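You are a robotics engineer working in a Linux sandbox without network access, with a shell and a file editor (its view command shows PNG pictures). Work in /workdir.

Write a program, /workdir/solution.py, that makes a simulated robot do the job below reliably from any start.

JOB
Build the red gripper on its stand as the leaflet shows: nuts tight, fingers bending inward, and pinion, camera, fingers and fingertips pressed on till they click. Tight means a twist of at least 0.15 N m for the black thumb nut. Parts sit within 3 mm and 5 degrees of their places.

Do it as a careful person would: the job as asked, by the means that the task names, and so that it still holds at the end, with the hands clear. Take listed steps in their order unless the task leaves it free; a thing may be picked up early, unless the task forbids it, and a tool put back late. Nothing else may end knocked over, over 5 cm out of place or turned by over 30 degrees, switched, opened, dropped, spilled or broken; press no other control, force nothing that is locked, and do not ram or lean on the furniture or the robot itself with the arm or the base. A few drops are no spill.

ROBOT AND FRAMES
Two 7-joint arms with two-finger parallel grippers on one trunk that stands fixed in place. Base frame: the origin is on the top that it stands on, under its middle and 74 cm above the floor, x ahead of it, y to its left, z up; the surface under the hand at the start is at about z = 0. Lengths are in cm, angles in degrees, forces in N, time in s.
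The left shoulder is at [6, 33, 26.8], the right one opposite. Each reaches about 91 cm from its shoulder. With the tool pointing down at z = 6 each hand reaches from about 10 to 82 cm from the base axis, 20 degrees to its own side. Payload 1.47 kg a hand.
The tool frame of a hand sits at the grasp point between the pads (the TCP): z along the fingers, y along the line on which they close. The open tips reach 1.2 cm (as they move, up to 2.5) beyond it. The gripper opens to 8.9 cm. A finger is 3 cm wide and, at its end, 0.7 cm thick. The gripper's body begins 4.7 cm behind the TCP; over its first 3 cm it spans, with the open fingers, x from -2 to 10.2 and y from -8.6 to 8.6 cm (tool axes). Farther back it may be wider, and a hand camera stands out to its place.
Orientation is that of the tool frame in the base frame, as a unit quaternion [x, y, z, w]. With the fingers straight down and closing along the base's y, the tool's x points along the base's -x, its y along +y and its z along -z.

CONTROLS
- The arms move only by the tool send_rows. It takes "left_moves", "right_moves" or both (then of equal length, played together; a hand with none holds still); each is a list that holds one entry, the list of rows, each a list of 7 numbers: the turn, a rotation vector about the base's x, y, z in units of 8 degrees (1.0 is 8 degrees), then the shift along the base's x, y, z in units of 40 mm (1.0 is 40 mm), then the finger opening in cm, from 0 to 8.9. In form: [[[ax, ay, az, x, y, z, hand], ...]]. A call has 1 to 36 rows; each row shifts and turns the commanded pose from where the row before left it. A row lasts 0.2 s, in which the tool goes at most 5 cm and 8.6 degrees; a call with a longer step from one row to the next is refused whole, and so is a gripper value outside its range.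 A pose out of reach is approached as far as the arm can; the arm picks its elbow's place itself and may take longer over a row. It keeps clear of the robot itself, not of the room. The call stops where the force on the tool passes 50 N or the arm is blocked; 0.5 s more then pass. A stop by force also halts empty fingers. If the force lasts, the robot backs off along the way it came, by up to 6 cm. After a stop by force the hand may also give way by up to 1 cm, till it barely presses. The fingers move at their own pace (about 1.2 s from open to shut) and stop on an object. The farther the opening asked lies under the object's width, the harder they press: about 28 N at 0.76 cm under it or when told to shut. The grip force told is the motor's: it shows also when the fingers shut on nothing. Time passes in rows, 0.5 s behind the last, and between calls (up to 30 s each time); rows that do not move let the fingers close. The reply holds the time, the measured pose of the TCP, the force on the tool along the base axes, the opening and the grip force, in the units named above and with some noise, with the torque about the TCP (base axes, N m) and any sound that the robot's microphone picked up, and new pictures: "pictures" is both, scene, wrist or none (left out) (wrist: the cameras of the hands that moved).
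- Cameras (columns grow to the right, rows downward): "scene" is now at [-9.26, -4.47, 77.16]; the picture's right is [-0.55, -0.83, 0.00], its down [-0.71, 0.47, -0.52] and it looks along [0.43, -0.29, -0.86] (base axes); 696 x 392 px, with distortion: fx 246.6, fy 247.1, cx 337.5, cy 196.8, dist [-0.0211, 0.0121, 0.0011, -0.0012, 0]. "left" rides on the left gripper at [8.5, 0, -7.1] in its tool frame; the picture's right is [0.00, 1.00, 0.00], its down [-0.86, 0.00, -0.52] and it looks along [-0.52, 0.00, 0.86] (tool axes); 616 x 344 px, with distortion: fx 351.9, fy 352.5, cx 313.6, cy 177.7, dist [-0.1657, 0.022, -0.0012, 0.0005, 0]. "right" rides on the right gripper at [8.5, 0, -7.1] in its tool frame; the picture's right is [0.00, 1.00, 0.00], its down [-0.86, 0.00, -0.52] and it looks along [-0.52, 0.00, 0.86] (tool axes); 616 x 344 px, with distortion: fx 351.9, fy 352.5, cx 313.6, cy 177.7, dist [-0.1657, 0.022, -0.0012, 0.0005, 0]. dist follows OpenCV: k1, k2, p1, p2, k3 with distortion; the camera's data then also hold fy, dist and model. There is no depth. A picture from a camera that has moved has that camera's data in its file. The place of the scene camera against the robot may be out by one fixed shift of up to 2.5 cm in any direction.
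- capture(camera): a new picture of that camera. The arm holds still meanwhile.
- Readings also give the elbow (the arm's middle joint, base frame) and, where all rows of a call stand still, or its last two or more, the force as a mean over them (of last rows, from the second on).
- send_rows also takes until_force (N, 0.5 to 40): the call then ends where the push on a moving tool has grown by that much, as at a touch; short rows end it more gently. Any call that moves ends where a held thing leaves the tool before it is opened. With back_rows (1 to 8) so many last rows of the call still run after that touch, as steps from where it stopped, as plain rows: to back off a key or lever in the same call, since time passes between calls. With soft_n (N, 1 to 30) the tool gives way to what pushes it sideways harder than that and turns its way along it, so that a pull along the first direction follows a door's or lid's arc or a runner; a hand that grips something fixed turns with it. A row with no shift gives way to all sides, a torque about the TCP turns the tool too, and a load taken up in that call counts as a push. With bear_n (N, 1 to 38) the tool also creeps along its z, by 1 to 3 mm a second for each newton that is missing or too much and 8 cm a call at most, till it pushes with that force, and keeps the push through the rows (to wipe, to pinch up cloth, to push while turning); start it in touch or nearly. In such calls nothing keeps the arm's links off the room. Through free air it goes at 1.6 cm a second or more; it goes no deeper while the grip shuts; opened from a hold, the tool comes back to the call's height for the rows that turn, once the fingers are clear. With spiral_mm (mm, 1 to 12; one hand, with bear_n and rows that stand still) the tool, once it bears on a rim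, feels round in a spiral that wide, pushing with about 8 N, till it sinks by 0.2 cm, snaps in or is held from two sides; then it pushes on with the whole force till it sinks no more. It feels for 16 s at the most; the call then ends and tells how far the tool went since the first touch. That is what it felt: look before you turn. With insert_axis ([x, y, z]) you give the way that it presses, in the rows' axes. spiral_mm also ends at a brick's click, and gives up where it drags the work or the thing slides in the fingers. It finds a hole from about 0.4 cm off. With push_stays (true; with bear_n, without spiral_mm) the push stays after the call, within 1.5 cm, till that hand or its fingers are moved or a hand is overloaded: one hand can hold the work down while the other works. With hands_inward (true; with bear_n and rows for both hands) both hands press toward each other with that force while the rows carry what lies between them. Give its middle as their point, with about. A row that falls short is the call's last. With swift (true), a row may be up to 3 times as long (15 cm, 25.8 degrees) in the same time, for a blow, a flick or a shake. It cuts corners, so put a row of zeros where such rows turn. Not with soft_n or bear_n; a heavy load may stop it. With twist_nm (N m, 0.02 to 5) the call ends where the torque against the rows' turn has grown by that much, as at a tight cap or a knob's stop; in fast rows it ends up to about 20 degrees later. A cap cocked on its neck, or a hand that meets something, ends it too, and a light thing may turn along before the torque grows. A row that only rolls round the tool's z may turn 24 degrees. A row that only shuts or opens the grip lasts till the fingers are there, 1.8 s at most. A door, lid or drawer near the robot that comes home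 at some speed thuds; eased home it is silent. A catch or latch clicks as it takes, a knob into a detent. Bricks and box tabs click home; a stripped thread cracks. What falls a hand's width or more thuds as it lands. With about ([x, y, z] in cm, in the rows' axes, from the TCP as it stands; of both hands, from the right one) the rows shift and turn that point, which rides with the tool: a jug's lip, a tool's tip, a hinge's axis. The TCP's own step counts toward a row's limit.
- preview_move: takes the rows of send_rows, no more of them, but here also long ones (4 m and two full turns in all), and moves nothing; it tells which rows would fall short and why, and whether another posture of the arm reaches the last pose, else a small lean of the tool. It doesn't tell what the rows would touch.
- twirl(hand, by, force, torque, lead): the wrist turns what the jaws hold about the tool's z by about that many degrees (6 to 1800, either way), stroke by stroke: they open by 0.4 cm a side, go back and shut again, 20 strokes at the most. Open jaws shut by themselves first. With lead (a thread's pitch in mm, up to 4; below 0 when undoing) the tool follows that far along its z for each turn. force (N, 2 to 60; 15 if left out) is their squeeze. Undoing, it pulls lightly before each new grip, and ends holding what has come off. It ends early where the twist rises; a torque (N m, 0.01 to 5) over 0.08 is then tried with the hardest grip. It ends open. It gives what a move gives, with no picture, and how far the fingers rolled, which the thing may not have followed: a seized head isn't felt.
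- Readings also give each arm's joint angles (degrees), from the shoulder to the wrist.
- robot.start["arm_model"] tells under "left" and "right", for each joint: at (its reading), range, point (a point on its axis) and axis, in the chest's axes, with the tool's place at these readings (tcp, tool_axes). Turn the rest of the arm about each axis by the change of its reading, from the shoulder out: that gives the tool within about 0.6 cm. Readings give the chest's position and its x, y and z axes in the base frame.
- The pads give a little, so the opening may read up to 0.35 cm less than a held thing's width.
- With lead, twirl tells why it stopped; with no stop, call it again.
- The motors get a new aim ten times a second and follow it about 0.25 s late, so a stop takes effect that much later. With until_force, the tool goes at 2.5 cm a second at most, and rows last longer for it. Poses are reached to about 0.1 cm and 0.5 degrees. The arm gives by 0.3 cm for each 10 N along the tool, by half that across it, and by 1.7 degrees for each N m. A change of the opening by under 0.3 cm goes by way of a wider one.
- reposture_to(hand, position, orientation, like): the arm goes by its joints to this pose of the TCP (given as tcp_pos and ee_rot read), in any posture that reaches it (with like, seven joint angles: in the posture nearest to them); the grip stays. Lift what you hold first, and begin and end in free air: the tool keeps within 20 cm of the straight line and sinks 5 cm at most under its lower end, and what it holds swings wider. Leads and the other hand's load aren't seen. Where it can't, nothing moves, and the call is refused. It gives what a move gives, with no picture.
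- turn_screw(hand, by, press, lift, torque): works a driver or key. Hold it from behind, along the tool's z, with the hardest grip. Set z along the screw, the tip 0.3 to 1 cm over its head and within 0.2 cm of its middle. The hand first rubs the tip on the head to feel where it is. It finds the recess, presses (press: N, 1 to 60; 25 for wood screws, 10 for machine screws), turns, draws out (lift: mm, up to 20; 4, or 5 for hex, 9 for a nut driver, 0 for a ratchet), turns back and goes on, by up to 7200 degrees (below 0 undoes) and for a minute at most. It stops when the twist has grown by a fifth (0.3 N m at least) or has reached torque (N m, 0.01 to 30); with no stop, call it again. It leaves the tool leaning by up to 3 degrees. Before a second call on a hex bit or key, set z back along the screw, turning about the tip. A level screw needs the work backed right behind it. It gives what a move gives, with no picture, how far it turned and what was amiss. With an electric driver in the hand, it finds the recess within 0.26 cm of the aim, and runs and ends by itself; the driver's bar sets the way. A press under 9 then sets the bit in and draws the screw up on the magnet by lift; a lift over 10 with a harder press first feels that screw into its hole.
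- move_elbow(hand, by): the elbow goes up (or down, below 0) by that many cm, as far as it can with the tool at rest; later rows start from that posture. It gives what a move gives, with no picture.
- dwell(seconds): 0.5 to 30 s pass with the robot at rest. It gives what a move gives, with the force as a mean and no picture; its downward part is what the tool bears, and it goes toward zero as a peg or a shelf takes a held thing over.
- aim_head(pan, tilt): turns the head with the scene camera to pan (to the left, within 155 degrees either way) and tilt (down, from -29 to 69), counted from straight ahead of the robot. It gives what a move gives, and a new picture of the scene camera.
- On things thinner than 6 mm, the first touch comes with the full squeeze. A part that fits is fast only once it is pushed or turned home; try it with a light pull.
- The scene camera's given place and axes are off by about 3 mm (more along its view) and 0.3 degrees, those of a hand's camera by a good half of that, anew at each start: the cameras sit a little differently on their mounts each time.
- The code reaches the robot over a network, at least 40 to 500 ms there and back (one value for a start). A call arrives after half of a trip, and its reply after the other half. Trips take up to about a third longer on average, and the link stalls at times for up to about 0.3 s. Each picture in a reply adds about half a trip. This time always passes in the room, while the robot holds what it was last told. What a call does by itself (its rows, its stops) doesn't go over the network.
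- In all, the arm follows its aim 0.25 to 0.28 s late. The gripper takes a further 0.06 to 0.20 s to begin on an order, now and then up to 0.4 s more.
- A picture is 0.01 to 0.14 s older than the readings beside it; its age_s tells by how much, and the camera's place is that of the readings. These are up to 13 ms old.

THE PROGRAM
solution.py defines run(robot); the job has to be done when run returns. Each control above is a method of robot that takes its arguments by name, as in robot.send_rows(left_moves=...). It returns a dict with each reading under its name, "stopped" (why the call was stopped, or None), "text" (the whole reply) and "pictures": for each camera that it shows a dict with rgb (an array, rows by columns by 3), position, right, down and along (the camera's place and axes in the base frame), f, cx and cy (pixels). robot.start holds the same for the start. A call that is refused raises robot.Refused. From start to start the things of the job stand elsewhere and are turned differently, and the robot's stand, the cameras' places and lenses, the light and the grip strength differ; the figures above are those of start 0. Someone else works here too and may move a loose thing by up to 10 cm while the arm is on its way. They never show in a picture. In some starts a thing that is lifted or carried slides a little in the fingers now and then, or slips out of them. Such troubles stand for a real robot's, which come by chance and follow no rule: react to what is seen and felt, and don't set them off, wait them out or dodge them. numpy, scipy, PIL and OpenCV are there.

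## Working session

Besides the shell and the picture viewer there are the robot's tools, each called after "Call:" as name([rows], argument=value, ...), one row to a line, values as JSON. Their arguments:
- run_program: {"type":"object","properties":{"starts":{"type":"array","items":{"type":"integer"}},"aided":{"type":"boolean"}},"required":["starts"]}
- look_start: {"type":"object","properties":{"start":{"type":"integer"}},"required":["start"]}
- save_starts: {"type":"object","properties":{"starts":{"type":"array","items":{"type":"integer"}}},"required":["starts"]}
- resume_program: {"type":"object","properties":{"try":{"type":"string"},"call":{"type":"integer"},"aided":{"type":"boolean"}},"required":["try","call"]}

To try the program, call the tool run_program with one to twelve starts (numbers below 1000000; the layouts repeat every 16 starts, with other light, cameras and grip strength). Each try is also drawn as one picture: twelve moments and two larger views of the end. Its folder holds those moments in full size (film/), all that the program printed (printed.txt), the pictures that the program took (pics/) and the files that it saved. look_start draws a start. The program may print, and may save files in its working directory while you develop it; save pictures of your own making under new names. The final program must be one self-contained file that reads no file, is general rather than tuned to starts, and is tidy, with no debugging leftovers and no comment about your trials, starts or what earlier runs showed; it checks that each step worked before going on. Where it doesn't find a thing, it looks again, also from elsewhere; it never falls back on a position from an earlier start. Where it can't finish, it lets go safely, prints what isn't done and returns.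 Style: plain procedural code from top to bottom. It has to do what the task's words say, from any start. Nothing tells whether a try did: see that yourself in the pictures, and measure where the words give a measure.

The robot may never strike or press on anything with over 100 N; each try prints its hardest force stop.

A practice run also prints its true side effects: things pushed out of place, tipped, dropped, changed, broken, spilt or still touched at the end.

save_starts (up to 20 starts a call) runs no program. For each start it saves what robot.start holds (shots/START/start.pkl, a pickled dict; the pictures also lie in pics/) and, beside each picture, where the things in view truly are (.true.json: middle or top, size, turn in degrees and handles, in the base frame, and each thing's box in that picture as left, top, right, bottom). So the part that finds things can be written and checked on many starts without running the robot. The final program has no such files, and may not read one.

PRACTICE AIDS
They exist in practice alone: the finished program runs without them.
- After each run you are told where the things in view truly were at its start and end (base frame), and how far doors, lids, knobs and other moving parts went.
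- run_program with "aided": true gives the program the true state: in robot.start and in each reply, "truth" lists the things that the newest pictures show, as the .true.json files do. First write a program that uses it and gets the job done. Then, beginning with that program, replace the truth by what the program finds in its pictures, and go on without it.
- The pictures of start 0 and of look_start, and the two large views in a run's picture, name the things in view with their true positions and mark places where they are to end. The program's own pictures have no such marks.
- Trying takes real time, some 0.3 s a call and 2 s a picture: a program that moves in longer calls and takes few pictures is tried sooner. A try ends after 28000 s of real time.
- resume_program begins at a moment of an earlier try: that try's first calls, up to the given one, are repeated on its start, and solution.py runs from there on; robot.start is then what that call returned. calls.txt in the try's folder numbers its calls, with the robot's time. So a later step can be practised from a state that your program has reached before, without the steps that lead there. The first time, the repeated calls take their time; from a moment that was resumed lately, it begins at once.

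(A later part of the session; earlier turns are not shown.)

View /workdir/v/a.png

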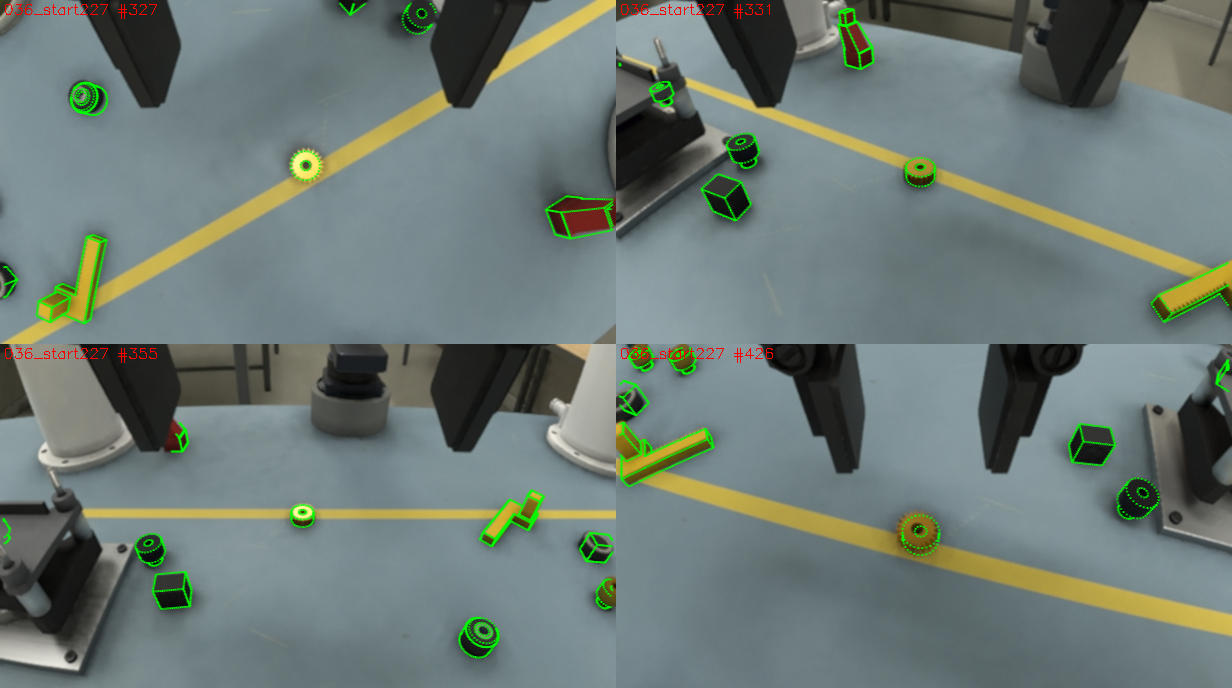

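```bash
cd /workdir && cat src/62_search.py
```

```text
# ---------------------------------------------------------------- looking again

def candidates(w, kind):
    """The loose parts of this kind: first one that has been dropped, then the surest and nearest."""
    return sorted([thing for thing in loose_things(w) if thing["kind"] == kind and thing["score"] > 0.8],
                  key=lambda thing: 0.004 * apart(thing, w.stand) - thing["score"] - thing.get("perched", 0))


def peer(w, spot, views, slant=12):
    """A picture of this spot from above, at about this slant and from another side than the views, or None."""
    solids, poses = [solid for thing in built_things(w) for solid in thing["obstacles"]], []
    column = np.array([[*spot[:2], z] for z in np.arange(max(1.0, spot[2]), 17, 0.5)])
    inside = np.flatnonzero(depth_in([solid["planes"] for solid in solids], column) < 0.4)
    target, walls = column[[inside.max(initial=-1) + 1]], [solid["planes"] for solid in w.fixed + solids]
    for distance, slope, yaw in product((23, 30), (0, 18, 36, 50), range(0, 360, 30)):
        eye = frame(*target[0], yaw) @ DOWN @ nudge(turn=(0, 31 - slope, 0)) @ nudge(-MOUNT[:3, 3]) @ MOUNT @ frame(z=-distance)
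        if not hidden(walls, target, eye[:3, 3], 0.3)[0]:
            repeats = sum(norm(eye[:3, 3] - view["pose"][:3, 3]) < 8 + slant / 3 for view in views)
            poses.append(dict(pose=eye @ inverse(MOUNT), width=WIDE, cost=distance / 4 + abs(slope - slant) / 12 + 6 * repeats))
    options = [stance for hand in OTHER for stance in stances(w, hand, poses, rise=0, slack=0) if stance["room"] > 1.8]
    for stance in sorted(options, key=lambda stance: stance["cost"] + effort(w, stance))[:3]:
        use_arm(w, stance["hand"])
        if w.grip[stance["hand"]] < WIDE and step_clear(w, stance["hand"], WIDE):
            set_grip(w, stance["hand"], WIDE)
        if travel(w, stance["hand"], stance["pose"], stance["angles"]):
            return look(w, stance["hand"])
    return None


def step_clear(w, hand, opening):
    """Whether the fingers can open this far where the hand is now."""
    return room_for_hand(w, hand, tool(w, hand), hand_balls(opening), surroundings(w))[0] > 0.3


def lose(w, thing):
    """Gives up the known place of a part that may have shifted, or that was taken for something else."""
    forget(w, thing)
    w.refuted.append(thing)
    w.hints.append((thing["kind"], middle_of(thing["kind"], thing["pose"])))
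    w.missing.append(thing["kind"])
    w.looked = []


def inspect(w, step, thing):
    """Looks at a part that may have been dropped from all sides, to settle how it lies."""
    views = []
    for _ in range(4):
        views += filter(None, [peer(w, middle_of(thing["kind"], thing["pose"]), views, 46)])
    thing["inspected"] = True
    if len(views) > 1:
        pose, score = likeliest_pose(w, views, thing, goal_of(step))
        log("  inspected", thing["kind"], middle_of(thing["kind"], pose), pose[:3, 2], score, len(views))
        if score + favour(w, thing["kind"]) / 2 < 0.5:
            lose(w, thing)
        else:
            thing.update(pose=pose, score=1.3, merit=9, sharpness=12, perched=True)
            add_thing(w, thing)


def suspects(w, kind):
    """The places where a missing part of this kind may be, each with a rank: the lower, the likelier."""
    hints = [place for lost, place in w.hints[::-1] if lost == kind]
    spots = [(0.2 * age - 0.5, place) for age, place in enumerate(hints)]
    spots += [(rank + 0.7, place + frame(yaw=yaw)[:3, 0] * 9) for rank, place in spots for yaw in range(0, 360, 90)]
    spots += [(0.9 - thing["scores"].get(kind, 0) + 0.4 * (thing["sharpness"] > 14), thing["pose"][:3, 3])
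              for thing in loose_things(w) if thing["scores"].get(kind, 0) > 0.5 and not among(thing, candidates(w, kind))]
    size = np.ptp(SHAPES[kind]["corners"], axis=0).max()
    spots += [(0.3 + abs(np.log(norm((lump["high"] - lump["low"])[:2]) / (1.4 * size + 2))) / 2,
               (lump["high"] + lump["low"]) / [2, 2, np.inf]) for lump in w.clutter]
    cells = bench_cells(w)
    unseen = morph(w.ground == 0, cv2.MORPH_OPEN, 3)[tuple(np.int32((cells[:, :2] - GRID[0, 0, :2]) * 2).T)]
    spots += [(0.5, cell) for cell in cells[unseen]]
    remote = lambda place: min([norm((place - hint)[:2]) / 25 for hint in hints] or [norm(place[:2] - w.stand["pose"][:2, 3]) / 70])
    return [(rank + remote(place), place) for rank, place in spots if on_bench(w, place)]


def think_again(w, kind):
    """Where a whole search has been in vain: gives up all doubts, and looks anew at what has been turned down."""
    w.hints += [(kind, middle_of(kind, thing["pose"])) for thing in w.refuted if thing["kind"] == kind][::-1]
    w.favoured, w.refuted, w.looked, w.shunned = kind, [], [], []
    w.dropped.add(kind)
    look_for(w, kind)


def look_for(w, kind):
    """Looks for one more part of this kind, first in the likeliest places and then all over the bench."""
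    known, views, guess = len(candidates(w, kind)), [], None
    w.tipped.add(kind)
    for view in check_stand(w, kind) if kind in w.dropped else ():
        notice(w, view)
    for _ in range(18):
        if len(candidates(w, kind)) > known:
            return True
        ranks = suspects(w, kind) + [(-1.7, guess)] * (guess is not None)
        ranks = [(rank + 0.8 * sum(norm((place - other)[:2]) < 4 for other in w.looked), place) for rank, place in ranks]
        if not ranks:
            break
        place = min(ranks, key=lambda pair: pair[0])[1]
        view = peer(w, place, views)
        w.looked.append(place)
        log("  peer", kind, place, view is not None)
        if view:
            views.append(view)
            notice(w, view)
            if kind in w.dropped and len(views) > 1 and len(candidates(w, kind)) <= known:
                guess = find_astray(w, kind, views[-6:], [place for lost, place in w.hints if lost == kind])
    if len(candidates(w, kind)) > known:
        return True
    for view in sweep(w, 20, bench_cells(w), (0, 90, -90, 160), 4):
        notice(w, view)
        if len(candidates(w, kind)) > known:
            return True
    return False
```

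```bash
cd /workdir && cat src/65_work.py
```

```text
# ---------------------------------------------------------------- measuring against the stand

def built_blockers(w, skip=None):
    return [(SHAPES[thing["kind"]]["planes"], thing["pose"]) for thing in w.things if thing.get("built") and thing is not skip]


def shift_built(w, drift):
    """Moves the stand's known place, and all that is on it, to where this arm's camera has it."""
    drift = nudge(drift[:3, 3], turn_between(np.eye(4), drift))
    for thing in [thing for thing in w.things if thing.get("built") or thing.get("perched")]:
        thing["pose"] = drift @ thing["pose"]
        add_thing(w, thing)


def stack_top(w):
    return max(solid["high"][2] for thing in w.things if thing.get("built") for solid in thing["obstacles"])


def look_from(w, stance):
    """A picture from this stance with the fingers wide open, or None if the arm can't get there."""
    hand = stance["hand"]
    if not travel(w, hand, stance["pose"], stance["angles"]):
        return None
    if w.grip[hand] < WIDE:
        set_grip(w, hand, WIDE)
    return dict(look(w, hand), stance=stance)


def stand_views(w, hand):
    """Pictures of the stand from above, with the wrist rolled to three sides."""
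    grips = [dict(pose=w.stand["pose"] @ frame(0, 0, stack_top(w) + 8, yaw) @ DOWN, width=WIDE, cost=0) for yaw in range(0, 360, 30)]
    options = stances(w, hand, grips, rise=0, slack=0)
    rolls = () if not options else (-115, 0, 115) if joints(w, hand)[6] < 0 else (115, 0, -115)
    chosen = [min(options, key=lambda stance: abs(stance["angles"][6] - roll) + 10 * stance["cost"]) for roll in rolls]
    return [view for view in (look_from(w, stance) for stance in chosen) if view]


def calibrate(w, hand, views):
    """Finds how the hand's camera really sits, from its pictures of the stand."""
    place = lambda n, k: inverse(views[k]["told"] @ nudge(n[:3], n[3:6])) @ w.stand["pose"] @ frame(n[6], n[7], 0, n[8])
    numbers, support = fit([(view, STAND, built_blockers(w, w.stand)) for view in views], place, np.zeros(9),
                           [0.1] * 3 + [0.1] * 3 + [0.5, 0.5, 0.5], (12, 8, 5, 3, 2, 1.5, 1.5))
    log("calibrate", hand, len(views), numbers, support, w.stand["pose"][:3, 3])
    if len(views) > 1 and support > 0.4:
        w.correction[hand] = nudge(numbers[:3], numbers[3:6])
        w.calibrated.add(hand)
        shift_built(w, w.stand["pose"] @ frame(numbers[6], numbers[7], 0, numbers[8]) @ inverse(w.stand["pose"]))


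def sight_stand(w, view):
    """Takes the stand's place from this view; False if the view doesn't bear it out."""
    blockers, pose = built_blockers(w, w.stand), w.stand["pose"]
    if w.held:
        blockers.append((SHAPES[w.held["kind"]]["planes"], view["tool"] @ w.held["in_hand"]))
    level = frame(*pose[:2, 3], 0, yaw_of(pose))
    placed = lambda n: level @ nudge(n[:3], n[3:])
    numbers, support = fit([(view, STAND, blockers)], lambda n, k: inverse(view["pose"]) @ placed(n), np.zeros(6),
                           [0.2, 0.2, 0.02, 0.02, 0.02, 0.2], (6, 4, 2, 1.5, 1.5))
    log("  stand", placed(numbers)[:3, 3], numbers, support)
    if support > 0.35:
        shift_built(w, placed(numbers) @ inverse(pose))
    return support > 0.35


def sight_built(w, view, thing, spread, model=None):
    """Fits a part on the stand, with this much play along and about its own axes; returns the numbers and their support."""
    blockers, pose = built_blockers(w, thing), thing["pose"]
    if w.held:
        blockers.append((SHAPES[w.held["kind"]]["planes"], view["tool"] @ w.held["in_hand"]))
    scene, place = (view, model or SHAPES[thing["kind"]], blockers), lambda n, k: inverse(view["pose"]) @ pose @ frame(*n)
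    guesses = [np.array([along, 0, 0, 0.0]) for along in ((0, -0.2, 0.2, -0.4, 0.4) if thing["kind"] in SLIDING else (0,))]
    numbers, support = max((fit([scene], place, guess, spread) for guess in guesses), key=lambda pair: pair[1] - 0.2 * abs(pair[0][0]))
    log("  built", thing["kind"], numbers, support)
    return numbers, support


def sight_load(w, view, spread, guess=np.zeros(6)):
    """Fits the held part; spread tells how far it may have moved along and about the base's axes as the hand has them."""
    pose = view["tool"] @ w.held["in_hand"]
    pivot = frame(*carry(pose, w.held["point"]), np.degrees(np.arctan2(-view["tool"][0, 1], view["tool"][1, 1])))
    placed = lambda n: pivot @ nudge(n[:3], n[3:]) @ inverse(pivot) @ pose
    numbers, support = fit([(view, SHAPES[w.held["kind"]], built_blockers(w))], lambda n, k: inverse(view["pose"]) @ placed(n),
                           guess, spread, (9, 6, 4, 3, 2, 1.5, 1.5))
    return inverse(view["tool"]) @ placed(numbers), numbers, support


def fix_load(w, view):
    """Notes exactly where the part is between the fingers, if this view shows it."""
    in_hand, _, support = sight_load(w, view, [0.3, 0.1, 1e-4, 1e-4, 1e-4, 1e-4 if w.held["kind"] in ROUND else 2])
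    log("  load", w.held["kind"], _, support)
    if support > 0.28:
        w.held.update(in_hand=in_hand, fixed=True)


def load_moved(w, view, step):
    """Whether the held part has slid or turned in the fingers; if so, notes how it lies in them now."""
    if not w.held["fixed"]:
        fix_load(w, view)
    numbers, support = sight_load(w, view, [0.3, 1e-3, 1e-3, 1e-3, 1e-3, 1e-3])[1:]
    log("  load", w.held["kind"], numbers, support)
    slid = abs(numbers[0]) > 0.22 + 0.05 * step["slides"]
    if not slid and support > 0.32:
        return False
    pitches = np.arange(-48, 49, 4 if w.held["width"] > 4.5 else 12)
    fits = [sight_load(w, view, [0.3, 1e-3, 0.15, 1e-3, 5, 1e-3], np.array([along, 0, up, 0, pitch, 0]))
            for along, up, pitch in product((0, -0.5, 0.5), (0, -0.5), pitches)]
    in_hand, numbers, best = max(fits, key=lambda found: found[2] - 0.001 * abs(found[1][4]) - 0.05 * norm(found[1][:3]))
    log("SLID", slid, numbers, best)
    if not slid and best < max(0.35, support + 0.15 + 0.05 * step["slides"]):
        return False
    w.held.update(in_hand=in_hand, slid=w.held["slid"] + 1)
    step["slides"] += 1
    return True


# ---------------------------------------------------------------- picking up and setting down

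def holding(w):
    """Whether a part is still between the fingers; where one has slipped out, notes the place."""
    if w.held and opening_of(w, w.held["hand"]) < w.held["opening"] - 0.4:
        log("LOST", w.held["kind"], tool(w, w.held["hand"])[:3, 3])
        kind, start, end = w.held["kind"], w.held["origin"], tool(w, w.held["hand"])[:3, 3]
        w.hints += [(kind, place * [1, 1, 0]) for place in np.linspace(end, start, 1 + int(norm((end - start)[:2]) / 9 + 0.5))[::-1]]
        w.dropped.add(kind)
        w.missing.append(kind)
        w.held, w.looked = None, []
    return w.held is not None


def open_for(w, stance):
    opening = min(WIDE, stance["width"] + stance["slack"] + 2 * np.clip(stance["room"] - 0.25, 0, 0.6))
    if not -0.4 < w.grip[stance["hand"]] - opening < 0.1:
        set_grip(w, stance["hand"], opening)


def hover(w, stance):
    hand = stance["hand"]
    use_arm(w, hand)
    if hand not in w.calibrated or len(w.before) < 2:
        views = stand_views(w, hand)
        w.before = views if len(w.before) < 2 else w.before
        if hand not in w.calibrated:
            calibrate(w, hand, views)
    if not step_clear(w, hand, stance["width"] + 2):
        step_out(w, hand)
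    open_for(w, stance)
    return travel(w, hand, stance["top"], stance["top_angles"])


def descend(w, stance, beyond=0.0, force=5):
    """Down along the stance's way in, till it is there or touches something; returns how far short it has stopped."""
    hand, top = stance["hand"], stance["top"]
    if norm(w.aim[hand][:3, 3] - top[:3, 3]) > 0.7 or norm(turn_between(w.aim[hand], top)) > 4:
        glide(w, hand, top)
    distances = [*np.linspace(stance["rise"], 0.9, int(min(stance["rise"] * 2, 26)))[1:], 0.5, 0.25, 0.08, 0]
    distances += list(np.arange(-0.1, -beyond, -0.1))
    play(w, hand, [backed(stance["pose"], distance, stance["plumb"]) for distance in distances], until_force=force)
    log("  down", bool(w.read["stopped"]), tool(w, hand)[:3, 3] - stance["pose"][:3, 3])
    return norm((tool(w, hand) - stance["pose"])[:3, 3])


def withdraw(w, stance):
    """Back along the stance's way in, from where the hand is."""
    hand = stance["hand"]
    left = max(1.0, norm(stance["top"][:3, 3] - w.aim[hand][:3, 3]))
    play(w, hand, [backed(w.aim[hand], share * left, stance["plumb"]) for share in eased(left, 1.6)])


def grasp(w, thing, stance, home):
    """From above the part: goes down, grips it and, unless it is home already, lifts it. False if it isn't in the hand then."""
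    hand, width, kind = stance["hand"], stance["width"], thing["kind"]
    open_for(w, stance)
    if descend(w, stance) < 0.45:
        opening = w.grip[hand]
        set_grip(w, hand, max(0, width - 1.5))
        log("  grip", opening_of(w, hand), w.read[hand + "_grasp_force"], w.read[hand + "_wrist_force"])
        if -0.45 < opening_of(w, hand) - width < 0.3:
            view = look(w, hand)
            moved, point = view["tool"] @ inverse(stance["pose"]), carry(thing["pose"], stance["point"])
            gripped = frame(*carry(moved, point)[:2], 0, yaw_of(moved)) @ frame(*-point[:2]) @ thing["pose"]
            w.held = dict(kind=kind, hand=hand, width=width, opening=opening_of(w, hand), point=stance["point"], origin=point,
                          in_hand=inverse(view["tool"]) @ gripped, fixed=False, slid=0)
            fix_load(w, view)
            forget(w, thing)
        else:
            set_grip(w, hand, opening)
    if w.held and home:
        w.held["home"] = stance
        return True
    if w.held and on_stand(w, thing):
        glide(w, hand, raised(w.aim[hand], stance["rise"]), 0.5, until_force=15)
        if not holding(w) or not w.read["stopped"]:
            return holding(w)
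        set_grip(w, hand, opening)
        w.held = None
    if not w.held:
        w.shunned.append((hand, stance["top_angles"]))
        if thing.get("perched"):
            lose(w, thing)
    withdraw(w, stance)
    return holding(w)


def let_go(w, stance):
    hand = stance["hand"]
    set_grip(w, hand, w.held["opening"] + np.clip(0.45 + 2 * (stance["room"] - 0.1), 0.55, 1.1))
    w.held = None
    withdraw(w, stance)


def free_spots(w, hand):
    """Places on the bench with much room around them that are handy for this arm."""
    cells = GRID[::4, ::4].reshape(-1, 3)
    room = cv2.distanceTransform(np.uint8(w.ground < 0), cv2.DIST_L2, 5)[::4, ::4].ravel() / 2 + 2
    for height in (0.5, 9):
        room = np.minimum(room, gaps(np.c_[cells + [0, 0, height], np.zeros(len(cells))][:, None], surroundings(w), 11.0))
    far = {side: norm(cells[:, :2] - SHOULDERS[side]) for side in OTHER}
    score = (room - 0.05 * norm(cells - w.stand["pose"][:3, 3]) - 0.3 * np.maximum(0, np.abs(far[hand] - 42) - 14)
             - 0.05 * np.maximum(0, far[OTHER[hand]] - 60) - 99 * ~on_bench(w, cells, 8))
    for _ in range(6):
        spot = cells[score.argmax()]
        if room[score.argmax()] > 0.5 * np.ptp(SHAPES[w.held["kind"]]["corners"], axis=0).max() + 1.5:
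            yield spot, score.max()
        score[norm(cells - spot) < 8] = -999


def set_down(w, step):
    """Puts the held part on the bench, as upright as may be, where it is easy to take again.

    A part that has to tip as it is let go is looked for afresh."""
    hand, kind, in_hand = w.held["hand"], w.held["kind"], w.held["in_hand"]
    way = setting(kind, in_hand, w.held["width"]) or setting(kind, in_hand, w.held["width"], 1.5)
    if way is None:
        return False
    rest, grip = way[:2]
    places = [(frame(*spot[:2], 0, yaw) @ frame(*-middle_of(kind, rest)[:2]), score)
              for spot, score in free_spots(w, hand) for yaw in range(0, 360, 30)]
    options = stances(w, hand, [dict(pose=place @ grip, width=w.held["width"], cost=-score / 2, part=place @ rest)
                                for place, score in places], plumb=0.9)[:16:2]
    for stance in options:
        again = plan_pick(w, step, dict(kind=kind, pose=stance["part"]))
        stance["total"] = stance["cost"] + (again["total"] if again else 99)
        if again and (again["direct"] or again["tilt"] < tilt_of(rest) - 30):
            stance["total"] -= 20
            break
    for stance in sorted(options, key=lambda stance: stance.get("total", 99))[:4]:
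        log("set down", kind, stance["part"][:3, 3], tilt_of(rest), way[2], stance["angles"], stance["cost"], stance.get("total"))
        if holding(w) and travel(w, hand, stance["top"], stance["top_angles"]) and holding(w):
            if load_moved(w, look(w, hand), step):
                return set_down(w, step)
            if descend(w, stance, 0.45) < 1.2 and holding(w):
                let_go(w, stance)
                step.update(moves=step["moves"] + 1, laid=stance["part"])
                part = add_thing(w, dict(kind=kind, pose=stance["part"], score=1.3, scores={kind: 1.3}, merit=0.9, sharpness=0))
                if way[2] > tilt_of(rest) + 5:
                    w.dropped.add(kind)
                    lose(w, part)
                return True
            withdraw(w, stance)
    return False


def doubt(thing):
    thing.update(score=thing["score"] - 0.3, merit=thing["merit"] - 0.5)


def lies_home(step, thing):
    """Whether a dropped part has fallen into its own place."""
    if not thing.get("perched") or thing["kind"] != step["kind"] or "base" not in step:
        return False
    offset = inverse(goal_of(step)) @ thing["pose"]
    return (tilt_of(offset) < 7 and norm(offset[:2, 3]) < 0.25 and offset[2, 3] < step["depth"] - 0.2
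            and abs(wrap(yaw_of(offset), period_of(step["kind"]))) < 6)


def sight_perched(w, view, thing):
    """Corrects the place of a dropped part by a view from above it; False if the view doesn't bear it out."""
    sight_stand(w, view)
    pose, support = fit_standing([view], SHAPES[thing["kind"]], thing["pose"], built_blockers(w), (0.15, 0.15, 1), (5, 3, 2, 1.5))
    log("  perched", (pose - thing["pose"])[:2, 3], support)
    if support > 0.35:
        thing["pose"] = pose
        add_thing(w, thing)
    return support > 0.25


def pick_up(w, step, thing, stance):
    """Looks at the part from above it and takes it in about this stance; returns the exact one, or None if that failed."""
    hand, kind = stance["hand"], thing["kind"]
    log("fetch", kind, hand, thing["pose"][:2, 3], tilt_of(thing["pose"]), thing["score"], stance["key"], stance["angles"], stance["direct"], stance["total"], stance["room"])
    if not hover(w, stance):
        return None
    view = look(w, hand)
    if thing.get("perched") and not sight_perched(w, view, thing):
        w.shunned.append((hand, stance["top_angles"]))
        lose(w, thing)
        return None
    seen = [thing] if thing.get("perched") else [part for part in notice(w, view) if part["kind"] == kind and apart(part, thing) < 1.5]
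< truncated lines 301-324 >
... thing["pose"] = nudge(0.93 * (tool(w, hand) - stance["pose"])[:3, 3] * [1, 1, 0]) @ thing["pose"]
            add_thing(w, thing).update(merit=0.9, sharpness=0)
        w.shunned.append((hand, stance["top_angles"]))
        withdraw(w, stance)


def make_room(w, step, thing):
    """For a part that can't be gripped where it lies: pushes it out, or puts a neighbour aside. False if neither would help."""
    things, distance = w.things, lambda other: norm(other["pose"][:2, 3] - thing["pose"][:2, 3])
    near = sorted([other for other in loose_things(w) if other["kind"] in PINCHES and 0 < distance(other) < 14], key=distance)
    for count in range(len(near) + 1):
        w.things = [other for other in things if all(other is not gone for gone in near[:count])]
        stance = count and plan_pick(w, step, thing) or plan_push(w, step, thing)
        w.things = things
        if stance and not count:
            push_out(w, thing, stance)
            return True
        if stance:
            errand = dict(kind=near[count - 1]["kind"], costs={tier: {} for tier in range(len(TIERS))}, moves=0, slides=0)
            stance = plan_pick(w, errand, near[count - 1])
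            if stance and pick_up(w, errand, near[count - 1], stance):
                set_down(w, errand)
            return stance is not None
    return False


def fetch(w, step):
    """Finds a part for this step and takes it in a grip with which it can be put in."""
    kind, tried = step["kind"], np.zeros((0, 2))
    for _ in range(50):
        if w.missing or not candidates(w, kind):
            look_for(w, w.missing.pop() if w.missing else kind)
        if not candidates(w, kind) and w.favoured != kind:
            think_again(w, kind)
        if w.held or step["moves"] > 12 or not candidates(w, kind):
            return False
        thing = candidates(w, kind)[0]
        if kind in w.dropped and not thing.get("inspected") and (thing.get("perched") or kind in END_MARKS or tilt_of(thing["pose"]) > 8):
            inspect(w, step, thing)
            continue
        thing["pose"] = same_end_up(kind, thing["pose"], step.get("laid", np.eye(4)))
        stance, tried = plan_pick(w, step, thing), np.vstack([tried, thing["pose"][:2, 3]])
        stubborn = (norm(tried - tried[-1]) < 1.5).sum() % 4 == 0
        if (stubborn or not stance) and thing["sharpness"] > 11 and thing["score"] > 0.95 and make_room(w, step, thing):
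            continue
        if not stance:
            log("no pick", kind, thing["pose"][:2, 3])
            doubt(thing)
            continue
        stance = pick_up(w, step, thing, stance)
        if stance and (stance["direct"] or not set_down(w, step)) and holding(w):
            return True
    return False


# ---------------------------------------------------------------- putting in

def seat_for(w, step, pose):
    """The tool's pose when the held part is in its place, with the part turned as little as may be from this pose."""
    goal = goal_of(step)
    turn = yaw_of(pose) - yaw_of(goal)
    return goal @ frame(yaw=turn - wrap(turn, period_of(step["kind"]))) @ inverse(w.held["in_hand"])


def bring(w, step):
    """Carries the held part to above its place; returns the stance, or None."""
    hand, kind = w.held["hand"], step["kind"]
    yaws = range(0, 360, 15 if kind in ROUND else 180 if kind in TWO_WAY else 360)
    grips = [dict(pose=goal_of(step) @ frame(z=0.15, yaw=yaw) @ inverse(w.held["in_hand"]), width=w.held["width"]) for yaw in yaws]
    for grip in grips:
        eye = (grip["pose"] @ MOUNT)[:2, 3]
        grip["cost"] = -(w.stand["pose"][:2, 3] - grip["pose"][:2, 3]) @ (grip["pose"][:2, 3] - eye) / 150
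    rise = stack_top(w) + 2.5 - goal_of(step)[2, 3]
    for stance in (stances(w, hand, grips, rise=rise, slack=0.7) or stances(w, hand, grips, rise=rise, slack=0.3))[:4]:
        log("bring", stance["top"][:3, 3], stance["angles"], stance["cost"], stance["room"])
        if travel(w, hand, stance["top"], stance["top_angles"]):
            return stance
        if not holding(w):
            return None
    for costs in step["costs"].values() if not w.held["slid"] else ():
        costs.update({key: cost + 8 for key, cost in costs.items() if key[0] == hand})
    return None


def sight_seat(w, step, bases=()):
    """The tool's pose with the held part in its place, from one picture of both; None if the part has slid or slipped out."""
    if not holding(w):
        return None
    view = look(w, w.held["hand"])
    sight_stand(w, view)
    for base in bases:
        spread = [0.12, 0.08, 1e-4, 1e-4 if base["kind"] in ("servo", "pinion") else 0.3]
        numbers, support = sight_built(w, view, base, spread, GUIDES.get(base["kind"]))
        if support > 0.35:
            base["pose"] = base["pose"] @ frame(*numbers)
    return None if load_moved(w, view, step) else seat_for(w, step, view["tool"] @ w.held["in_hand"])


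def line_up(w, step):
    """Sets the held part just over its place; returns the tool's pose for that place, or None."""
    seat = sight_seat(w, step, [base for base in (step["base"], step.get("beside")) if base and base is not w.stand])
    if seat is None:
        return None
    hand, goal = w.held["hand"], raised(seat, step["depth"] + 0.5)
    if not jump(w, hand, goal, postures(w, hand, goal, seed=joints(w, hand))[0][0]):
        glide(w, hand, goal, 1.0, until_force=5)
    return sight_seat(w, step)


def sink(w, step, seat, height, force):
    """From this height over the seat straight down, slowly at the rim and the bottom, till the push has grown by force.

    Returns how high over the seat the part has stopped."""
    hand, heights = w.held["hand"], [height, height]
    while heights[-1] > -0.3 - force / 25 and len(heights) < 36:
        at_rim = heights[-1] > step["depth"] - 0.25
        heights.append(heights[-1] - (0.05 if at_rim and force < 3 else 0.1 if at_rim or heights[-1] < 0.9 else 0.4))
    play(w, hand, [raised(seat, height) for height in heights], until_force=force)
    log("  sink", force, tool(w, hand)[:3, 3] - seat[:3, 3], w.read[hand + "_wrist_force"], w.read[hand + "_torque"], bool(w.read["stopped"]), w.heard)
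    return tool(w, hand)[2, 3] - seat[2, 3]


def push_on(w, step, left, force):
    """Goes on down from where the part is, this high over its seat, with more force."""
    return sink(w, step, raised(tool(w, w.held["hand"]), -left), left, force)


def lower_in(w, step, seat):
    """Lowers the held part into its place, feeling for the way in; returns how high over the seat it has stopped."""
    hand, depth, kind = w.held["hand"], step["depth"], step["kind"]
    if kind == "slider":
        for aside in (0, -0.04, 0.04, 0, -0.08, 0.08, -0.12, 0.12):
            left = sink(w, step, nudge(aside * goal_of(step)[:3, 1]) @ seat, depth + 0.25, 2)
            if left < depth - 0.2 or not holding(w):
                return push_on(w, step, left, 6) if left > 0.2 and holding(w) else left
    left = sink(w, step, seat, depth + 0.4, 4)
    if left > step["slack"] and holding(w) and "snap" not in w.heard:
        play(w, hand, [w.aim[hand]] * 2, bear_n=10, spiral_mm=3, insert_axis=[0, 0, -1])
        left = tool(w, hand)[2, 3] - seat[2, 3]
        log("  spiral", tool(w, hand)[:3, 3] - seat[:3, 3], w.heard, extra(w.read)[0])
    if kind in CLICKING and left <= step["slack"] and holding(w) and "snap" not in w.heard:
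        left = push_on(w, step, left, 12)
    return left


def insert(w, step):
    """Lines the held part up and lowers it into its place. False if it has slid or slipped out, or won't go in."""
    for _ in range(2):
        seat = line_up(w, step)
        if seat is None:
            return False
        hand, w.heard = w.held["hand"], ""
        left = lower_in(w, step, seat)
        if left <= step["slack"] or "snap" in w.heard or not holding(w):
            return holding(w)
        if load_moved(w, look(w, hand), step):
            pose = tool(w, hand) @ w.held["in_hand"]
            return tilt_of(pose) < 4 and norm((pose - goal_of(step))[:3, 3]) < step["slack"]
        glide(w, hand, raised(w.aim[hand], step["depth"] + 2.5 - left), 1.0)
    return False


def push_home(w, step):
    """Pushes a part that has fallen into its place the rest of the way; False if it won't go."""
    hand = w.held["hand"]
    left = (tool(w, hand) - seat_for(w, step, tool(w, hand) @ w.held["in_hand"]))[2, 3]
    left = push_on(w, step, max(left, 0), 12 if step["kind"] in CLICKING else 4)
    return (left <= step["slack"] or "snap" in w.heard) and holding(w)


def on_axis(in_hand):
    """Whether a roll of the wrist would turn the held part about its own axis."""
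    return norm(in_hand[:2, 3]) < 0.18 and norm(in_hand[:2, 2]) < 0.05


def screw_on(w, step):
    """Turns the nut down till it is tight; False if the twist never rose far enough.

    The pads begin to slip at about the first of the twists, so the later, smaller ones only have to confirm it."""
    hand, rolled = w.held["hand"], 0
    level = seat_for(w, step, tool(w, hand) @ w.held["in_hand"])[2, 3]
    for torque in NUT_TORQUES:
        reply = order(w, "twirl", hand=hand, by=1800, force=15, torque=torque, lead=0.8)
        log("  twirl", tool(w, hand)[:3, 3], level, extra(reply))
        w.aim[hand], w.grip[hand], reason = tool(w, hand), opening_of(w, hand), reply["stopped"] or ""
        twists = [torque] if "torque asked" in reason else re.findall(r"([\d.]+) N m", reason)
        rolled += reply.get("fingers rolled", 0)
        if rolled > 1500 and any(float(twist) >= min(NUT_TORQUES) for twist in twists):
            return True
        if abs(w.aim[hand][2, 3] - level) > 0.35 and w.grip[hand] > w.held["width"] + 0.4:
            glide(w, hand, raised(w.aim[hand], level + 0.1 - w.aim[hand][2, 3]), 0.5, until_force=5)
    return False


def astray(w, step, pose):
    """The shift along the rails by which a part at this pose lies off its place."""
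    rails = w.stand["pose"][:3, 0]
    return rails * (rails @ (pose - place_of(step))[:3, 3])


def slide_home(w, step):
    """Slides the held part, with the slider that it is fixed to, along the rails to its place."""
    hand = w.held["hand"]
    off = lambda: astray(w, step, tool(w, hand) @ w.held["in_hand"])
    for _ in range(4):
        log("  astray", off(), w.read[hand + "_wrist_force"])
        if norm(off()) < 0.08:
            break
        glide(w, hand, nudge(-off()) @ w.aim[hand], 0.1, until_force=10)
    shift, base = off() - astray(w, step, goal_of(step)), step["base"]
    while base["kind"] in SLIDING:
        base["pose"] = nudge(shift) @ base["pose"]
        base = add_thing(w, base)["base"]


def press_home(w, step, hand):
    """Presses on the top of a mounted part with the shut fingers."""
    corners = SHAPES[step["kind"]]["corners"]
    top = carry(step["pose"], corners[corners[:, 2] > corners[:, 2].max() - 0.01].mean(0))
    grips = [dict(pose=frame(*top, yaw) @ DOWN @ nudge(turn=(0, lean, 0)) @ frame(1.4 * np.sign(lean), 0, -tip_reach(0)),
                  width=0, cost=abs(lean) / 5) for yaw in range(0, 360, 30) for lean in (0, 15, -15)]
    for stance in stances(w, hand, grips, step, rise=4, slack=0)[:3]:
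        set_grip(w, hand, 0)
        if travel(w, hand, stance["top"], stance["top_angles"]):
            descend(w, stance, 0.85, 20)
            log("  pressed", w.heard)
            withdraw(w, stance)
            return


def seated(w, step, hand):
    """Whether a picture shows the part in its place; notes exactly where it is."""
    view = look(w, hand)
    step.update(pose=goal_of(step), built=True)
    add_thing(w, step)
    sight_stand(w, view)
    numbers, support = sight_built(w, view, step, [0.1, 0.1, 1e-4, 1e-4 if step["kind"] in ROUND else 1])
    if support > 0.4:
        step["pose"] = step["pose"] @ frame(*numbers)
    return support > (0.5 if step["kind"] in ("deck", "slider", "cover") else 0.25)


def take_again(w, step, stance, held):
    """Takes hold of a part on the stand again, in the grip that brought it; False if the hand can't get there."""
    hand = stance["hand"]
    shift = nudge((step["pose"] - stance["pose"] @ held["in_hand"])[:3, 3] * [1, 1, 0])
    stance.update(pose=shift @ stance["pose"], top=shift @ stance["top"])
    open_for(w, stance)
    if not travel(w, hand, stance["top"], stance["top_angles"]):
        return False
    if descend(w, stance) > 0.6:
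        withdraw(w, stance)
        return False
    set_grip(w, hand, max(0, held["width"] - 1.5))
    lies = inverse(tool(w, hand)) @ step["pose"]
    w.held = dict(held, in_hand=nudge((lies - held["in_hand"])[:3, 3] * [1, 0, 1]) @ held["in_hand"])
    return True


def fasten(w, step, stance):
    """Tightens or presses home the part that the hand has put in, lets go and looks at it; False if it had to come off.

    A pinion that has been dropped and then doesn't click is taken to be upside down."""
    hand, kind, held = stance["hand"], step["kind"], w.held
    tight = kind == "nut" and screw_on(w, step)
    if kind in SLIDING[1:] and "snap" in w.heard:
        slide_home(w, step)
    let_go(w, stance)
    in_place = seated(w, step, hand)
    if kind in CLICKING and "snap" not in w.heard:
        press_home(w, step, hand)
        in_place = seated(w, step, hand)
    for _ in range(3):
        if kind == "fingertip" and in_place and norm(astray(w, step, step["pose"])) > 0.17 and take_again(w, step, stance, held):
            log("  again")
            slide_home(w, step)
            let_go(w, stance)
            in_place = seated(w, step, hand)
    step["fast"] = tight if kind == "nut" else "snap" in w.heard if kind in CLICKING else in_place
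    log("  fastened", step["fast"], in_place)
    upside_down = kind in REVERSIBLE and kind in CLICKING and kind in w.dropped
    if step["fast"] or in_place and not upside_down or step["removals"] > 2 or not take_again(w, step, stance, held):
        return True
    if upside_down:
        w.held["in_hand"] = turned_over(kind, w.held["in_hand"])
    step.update(built=False, removals=step["removals"] + 1)
    forget(w, step)
    return False


def mount(w, step):
    """Does one step of the leaflet, over again where the part slides, slips out or won't go in."""
    for _ in range(14):
        if not holding(w) and not fetch(w, step):
            return False
        slid, home = w.held["slid"], w.held.pop("home", None)
        stance = home or bring(w, step)
        if stance and (push_home(w, step) if home else insert(w, step)) and fasten(w, step, stance):
            return True
        if stance and norm((tool(w, stance["hand"]) - stance["top"])[:2, 3]) < 2:
            withdraw(w, dict(stance, top=raised(stance["top"], 2)))
        if holding(w) and slid < w.held["slid"] < 3 and (step["kind"] != "nut" or on_axis(w.held["in_hand"])):
            continue
        if holding(w) and not set_down(w, step) and holding(w):
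            return False
    return False
```

```bash
cd /workdir && cat src/90_run.py && cat dev/build.py && cat dev/devtail.py
```

```text
# ---------------------------------------------------------------- the job

def new_world(robot):
    w = SimpleNamespace(robot=robot, read=dict(robot.start), arm_model=robot.start["arm_model"],
                        chest=np.array(robot.start["chest position"]), fixed=[obstacle(solid) for solid in trunk_solids()],
                        things=[], clutter=[], ground=np.zeros(GRID.shape[:2], np.int8), stripe=np.inf, stand=None,
                        held=None, busy=None, favoured=None, rest={}, calibrated=set(), correction={hand: np.eye(4) for hand in OTHER},
                        grip={hand: WIDE for hand in OTHER}, offsets={hand: [np.zeros(3)] for hand in OTHER}, heard="",
                        before=[], hints=[], looked=[], refuted=[], shunned=[], tipped=set(), dropped=set(), missing=[])
    w.aim = {hand: tool(w, hand) for hand in OTHER}
    return w


def look_over_bench(w):
    find_bench(w)
    cells = bench_cells(w)
    w.clutter = [obstacle(box(-300, 300, w.bounds[1, 1] - 38, 400, 0, 27), w.bench)]
    views = list(sweep(w, 33, cells[carry(inverse(w.bench), cells)[:, 1] < w.bounds[1, 1] - 12]))
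    learn_bench(w, views)
    find_leaflets(w, views)
    pose = find_stand(w, views)
    if pose is None:
        return False
    w.stand = add_thing(w, dict(kind="stand", pose=pose, built=True))
    for view in views:
        notice(w, view)
    return True


def build(w, steps):
    """Takes the leaflet's steps in their order, as far as they work."""
    for step in steps:
        if not step.get("built"):
            checkpoint(w, steps, [other is step for other in steps].index(True))
            w.before, w.looked, w.shunned, w.heard, w.favoured = [], [], [], "", None
            try:
                done = mount(w, step)
            except w.robot.Refused as refusal:
                print("The robot refused a move:", refusal)
                done = False
            if not done:
                return
            wanted = [other for other in steps if other["kind"] == step["kind"] and not other.get("built")]
            if len(candidates(w, step["kind"])) >= len(wanted):
                w.hints = [(kind, place) for kind, place in w.hints if kind != step["kind"]]


def stand_back(w, steps):
    """Puts down what a hand may still hold and takes the arm away from the work."""
    if holding(w) and not set_down(w, next(step for step in steps if not step.get("built"))) and holding(w):
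        hand = w.held["hand"]
        glide(w, hand, raised(w.aim[hand], -w.aim[hand][2, 3]), until_force=5)
        set_grip(w, hand, w.held["opening"] + 1)
        glide(w, hand, raised(w.aim[hand], 10))
        w.held = None
    if w.busy:
        park(w, w.busy)


def report(steps):
    missing = [step["kind"] for step in steps if not step.get("built")]
    loose = [step["kind"] for step in steps if step.get("built") and not step.get("fast")]
    if missing:
        print("Not done: these parts are not on the stand:", ", ".join(missing))
    if loose:
        print("Not done: these parts may not be tight, clicked in or fully down:", ", ".join(loose))
    if not missing and not loose:
        print("The gripper is built.")


def run(robot):
    w = new_world(robot)
    if not look_over_bench(w):
        print("Not done: the gripper's stand wasn't found, so nothing was built.")
        return
    steps = leaflet_steps(w.stand)
    build(w, steps)
    stand_back(w, steps)
    report(steps)
# build.py dev [stop_at] [checkpoint file] | final
import sys,glob,re,base64,os
src=''.join(open(f).read().strip('\n')+'\n\n\n' for f in sorted(glob.glob('/workdir/src/*.py'))).rstrip('\n')+'\n'
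if sys.argv[1]=='final':
    src=''.join(l for l in src.splitlines(True) if not re.match(r'\s*(log|checkpoint)\(',l))
else:
    src+=open('/workdir/dev/devtail.py').read()+f"FLIP={os.environ.get('FLIP',0)}\nDROP={os.environ.get('DROP',0)}\nFIRSTS={os.environ.get('FIRSTS','[0]')}\nMIX={os.environ.get('MIX','[0,0,.45,.35,.2]')}\nSTOP_AT={sys.argv[2] if len(sys.argv)>2 else 99}\nRESUME={base64.b64encode(open(sys.argv[3],'rb').read()) if len(sys.argv)>3 else None}\n"
compile(src,'solution.py','exec'); open('/workdir/solution.py','w').write(src)

import pickle, time, base64, zlib, traceback
np.set_printoptions(precision=3, suppress=True, linewidth=220)
_LOG = open('log.txt', 'w'); _W = [None]; _N = [0]; _ROLE = ['']; _T0 = [0]
def _fmt(a):
    if isinstance(a, (float, np.floating)): return f'{a:.3f}'
    if isinstance(a, (list, tuple)): return '(' + ' '.join(map(_fmt, a)) + ')'
    if isinstance(a, np.ndarray) and a.shape == (7,): return str(a.round().astype(int))
    return str(a).replace('\n', ' | ')
def log(*a): print(f"{_W[0].read['time']:.0f} #{_N[0]}", *map(_fmt, a), file=_LOG, flush=True)
def extra(r): return [l for l in r['text'].split('\n') if not l.startswith(('time','left_','right_','chest','head pan'))], {a: b for a, b in r.items() if not a.startswith(('time','left_','right_','chest','head pan','text','pictures'))}
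_order = order; _VIEWS = [open('views.pkl', 'wb')]; _look = look; _CALLS = open('texts.txt', 'w')
def order(w, name, **k):
    _W[0] = w; _N[0] += 1
    try: r = _order(w, name, **k)
    except w.robot.Refused as e:
        log('REFUSED', name, str(e)[:200]); _N[0] -= 1; raise
    if name != 'capture':
        print(_N[0], name, {a: b for a, b in k.items() if 'moves' not in a and a not in ('position', 'orientation', 'like')}, r['text'].replace('\n', ' | '), file=_CALLS, flush=True)
    if r.get('stopped') and 'until_force' not in k: log('STOP', name, r['stopped'])
    return r
def look(w, hand):
    v = _look(w, hand)
    pickle.dump(dict(n=_N[0], view={a: (cv2.imencode('.png', b)[1] if a == 'rgb' else b) for a, b in v.items() if a != 'tone'}, held=w.held, role=_ROLE[0],
                     things=[(t['kind'], t['pose'], t.get('built')) for t in w.things]), _VIEWS[0]); _VIEWS[0].flush()
    if _VIEWS[0].tell() > 30e6: _VIEWS[0] = open(f'views{_N[0]}.pkl', 'wb')
    return v
def checkpoint(w, steps, number):
    robot = w.robot; del w.robot; read = w.read; w.read = {a: b for a, b in read.items() if a != 'pictures'}; over = w.overviews; w.overviews = []; w.before = []
    open(f'cp{number}_{_N[0]}.pkl', 'wb').write(zlib.compress(pickle.dumps((w, steps, _N[0], robot.start['pictures'] if False else None))))
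    w.robot, w.read, w.overviews = robot, read, over
    log('=== STEP', number, steps[number]['kind'], 'cpu', time.process_time())
    _STEP[0] = number; _T0[0] = w.read['time']
    if number >= STOP_AT: raise SystemExit
_run = run
def run(robot):
    try:
        if RESUME:
            w, steps, _N[0], _ = pickle.loads(zlib.decompress(base64.b64decode(RESUME))); w.robot = robot; w.read.update(robot.start); _W[0] = w
            for s in steps: s['costs'] = {}
            for a, b in dict(favoured=None, refuted=[], looked=[], dropped=set(), missing=[], before=[]).items(): w.__dict__.setdefault(a, b)
            build(w, steps); stand_back(w, steps); report(steps)
        else: _run(robot)
    except SystemExit: pass
    except Exception: log(traceback.format_exc()); print(traceback.format_exc()[-600:])
    log('END')
_STEP = [0]; _stand_views, _check_stand = stand_views, check_stand
def stand_views(w, hand):
    _ROLE[0] = 'before'
    try: return _stand_views(w, hand)
    finally: _ROLE[0] = ''
def check_stand(w, kind):
    _ROLE[0] = 'after'; robot = w.robot; del w.robot; keep = w.read, w.overviews, w.before
    w.read = {a: b for a, b in keep[0].items() if a != 'pictures'}; w.overviews = []; w.before = [{a: b for a, b in v.items() if a in ('told', 'hand')} for v in keep[2]]
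    open(f'world_{_N[0]}_{kind}.pkl', 'wb').write(zlib.compress(pickle.dumps(w))); w.robot = robot; w.read, w.overviews, w.before = keep
    try: return _check_stand(w, kind)
    finally: _ROLE[0] = ''
# practice only: let go of parts on purpose, to exercise the recovery
DROP = 0; _PLAN = [None]; _DICE = [None]; _FIRST = [0]
def _drop(w, where):
    hand = w.held['hand']; g = w.grip[hand]; _PLAN[0] = None
    log('FORCED', where, w.held['kind'], tool(w, hand)[:3, 3])
    set_grip(w, hand, w.held['opening'] + 0.8); set_grip(w, hand, g)
_mount, _withdraw, _follow_leg, _bring, _line_up, _screw_on = mount, withdraw, follow_leg, bring, line_up, screw_on
def mount(w, step):
    if _DICE[0] is None:
        _DICE[0] = np.random.default_rng(int(abs(w.stand['pose'][:2, 3].sum()) * 1e6)); _FIRST[0] = _DICE[0].choice(FIRSTS)
    _PLAN[0] = _DICE[0].choice(['lift', 'carry', 'stand', 'aside', 'low'], p=MIX) if _DICE[0].random() < DROP and _STEP[0] >= _FIRST[0] else None
    return _mount(w, step)
def withdraw(w, stance):
    _withdraw(w, stance)
    if w.held and _PLAN[0] == 'lift': _drop(w, 'lift')
def follow_leg(w, hand, start, end, pose, limit):
    if w.held and _PLAN[0] == 'carry':
        middle = start + (end - start) * _DICE[0].uniform(0.2, 0.9)
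        _PLAN[0] = None
        if _follow_leg(w, hand, start, middle, None, limit): _drop(w, 'carry'); start = middle
    return _follow_leg(w, hand, start, end, pose, limit)
def bring(w, step):
    stance = _bring(w, step)
    if stance and w.held and _PLAN[0] == 'aside':
        hand = w.held['hand']; glide(w, hand, nudge((*_DICE[0].uniform(-2.5, 2.5, 2), 1), (0, 0, _DICE[0].uniform(-0, 0))) @ w.aim[hand])
    if stance and w.held and _PLAN[0] in ('stand', 'aside'): _drop(w, _PLAN[0])
    return stance
def line_up(w, step):
    seat = _line_up(w, step)
    if seat is not None and w.held and _PLAN[0] == 'low': _drop(w, 'low')
    return seat
def screw_on(w, hand): return True if DROP else _screw_on(w, hand)
_look2 = look
def look(w, hand):
    v = _look2(w, hand)
    if w.read.get('truth') and w.dropped: print(_N[0], 'TRUTH', w.read['truth'], file=_CALLS, flush=True)
    if DROP and w.read['time'] - _T0[0] > 450 and _T0[0]: log('TOO LONG'); raise SystemExit
    return v
_mount2 = mount
def mount(w, step):
    if FLIP and step['kind'] == 'pinion' and fetch(w, step):
        w.dropped.add('pinion'); w.held['in_hand'] = turned_over('pinion', w.held['in_hand']); set_down(w, step); log('FLIPPED')
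    return _mount2(w, step)
```

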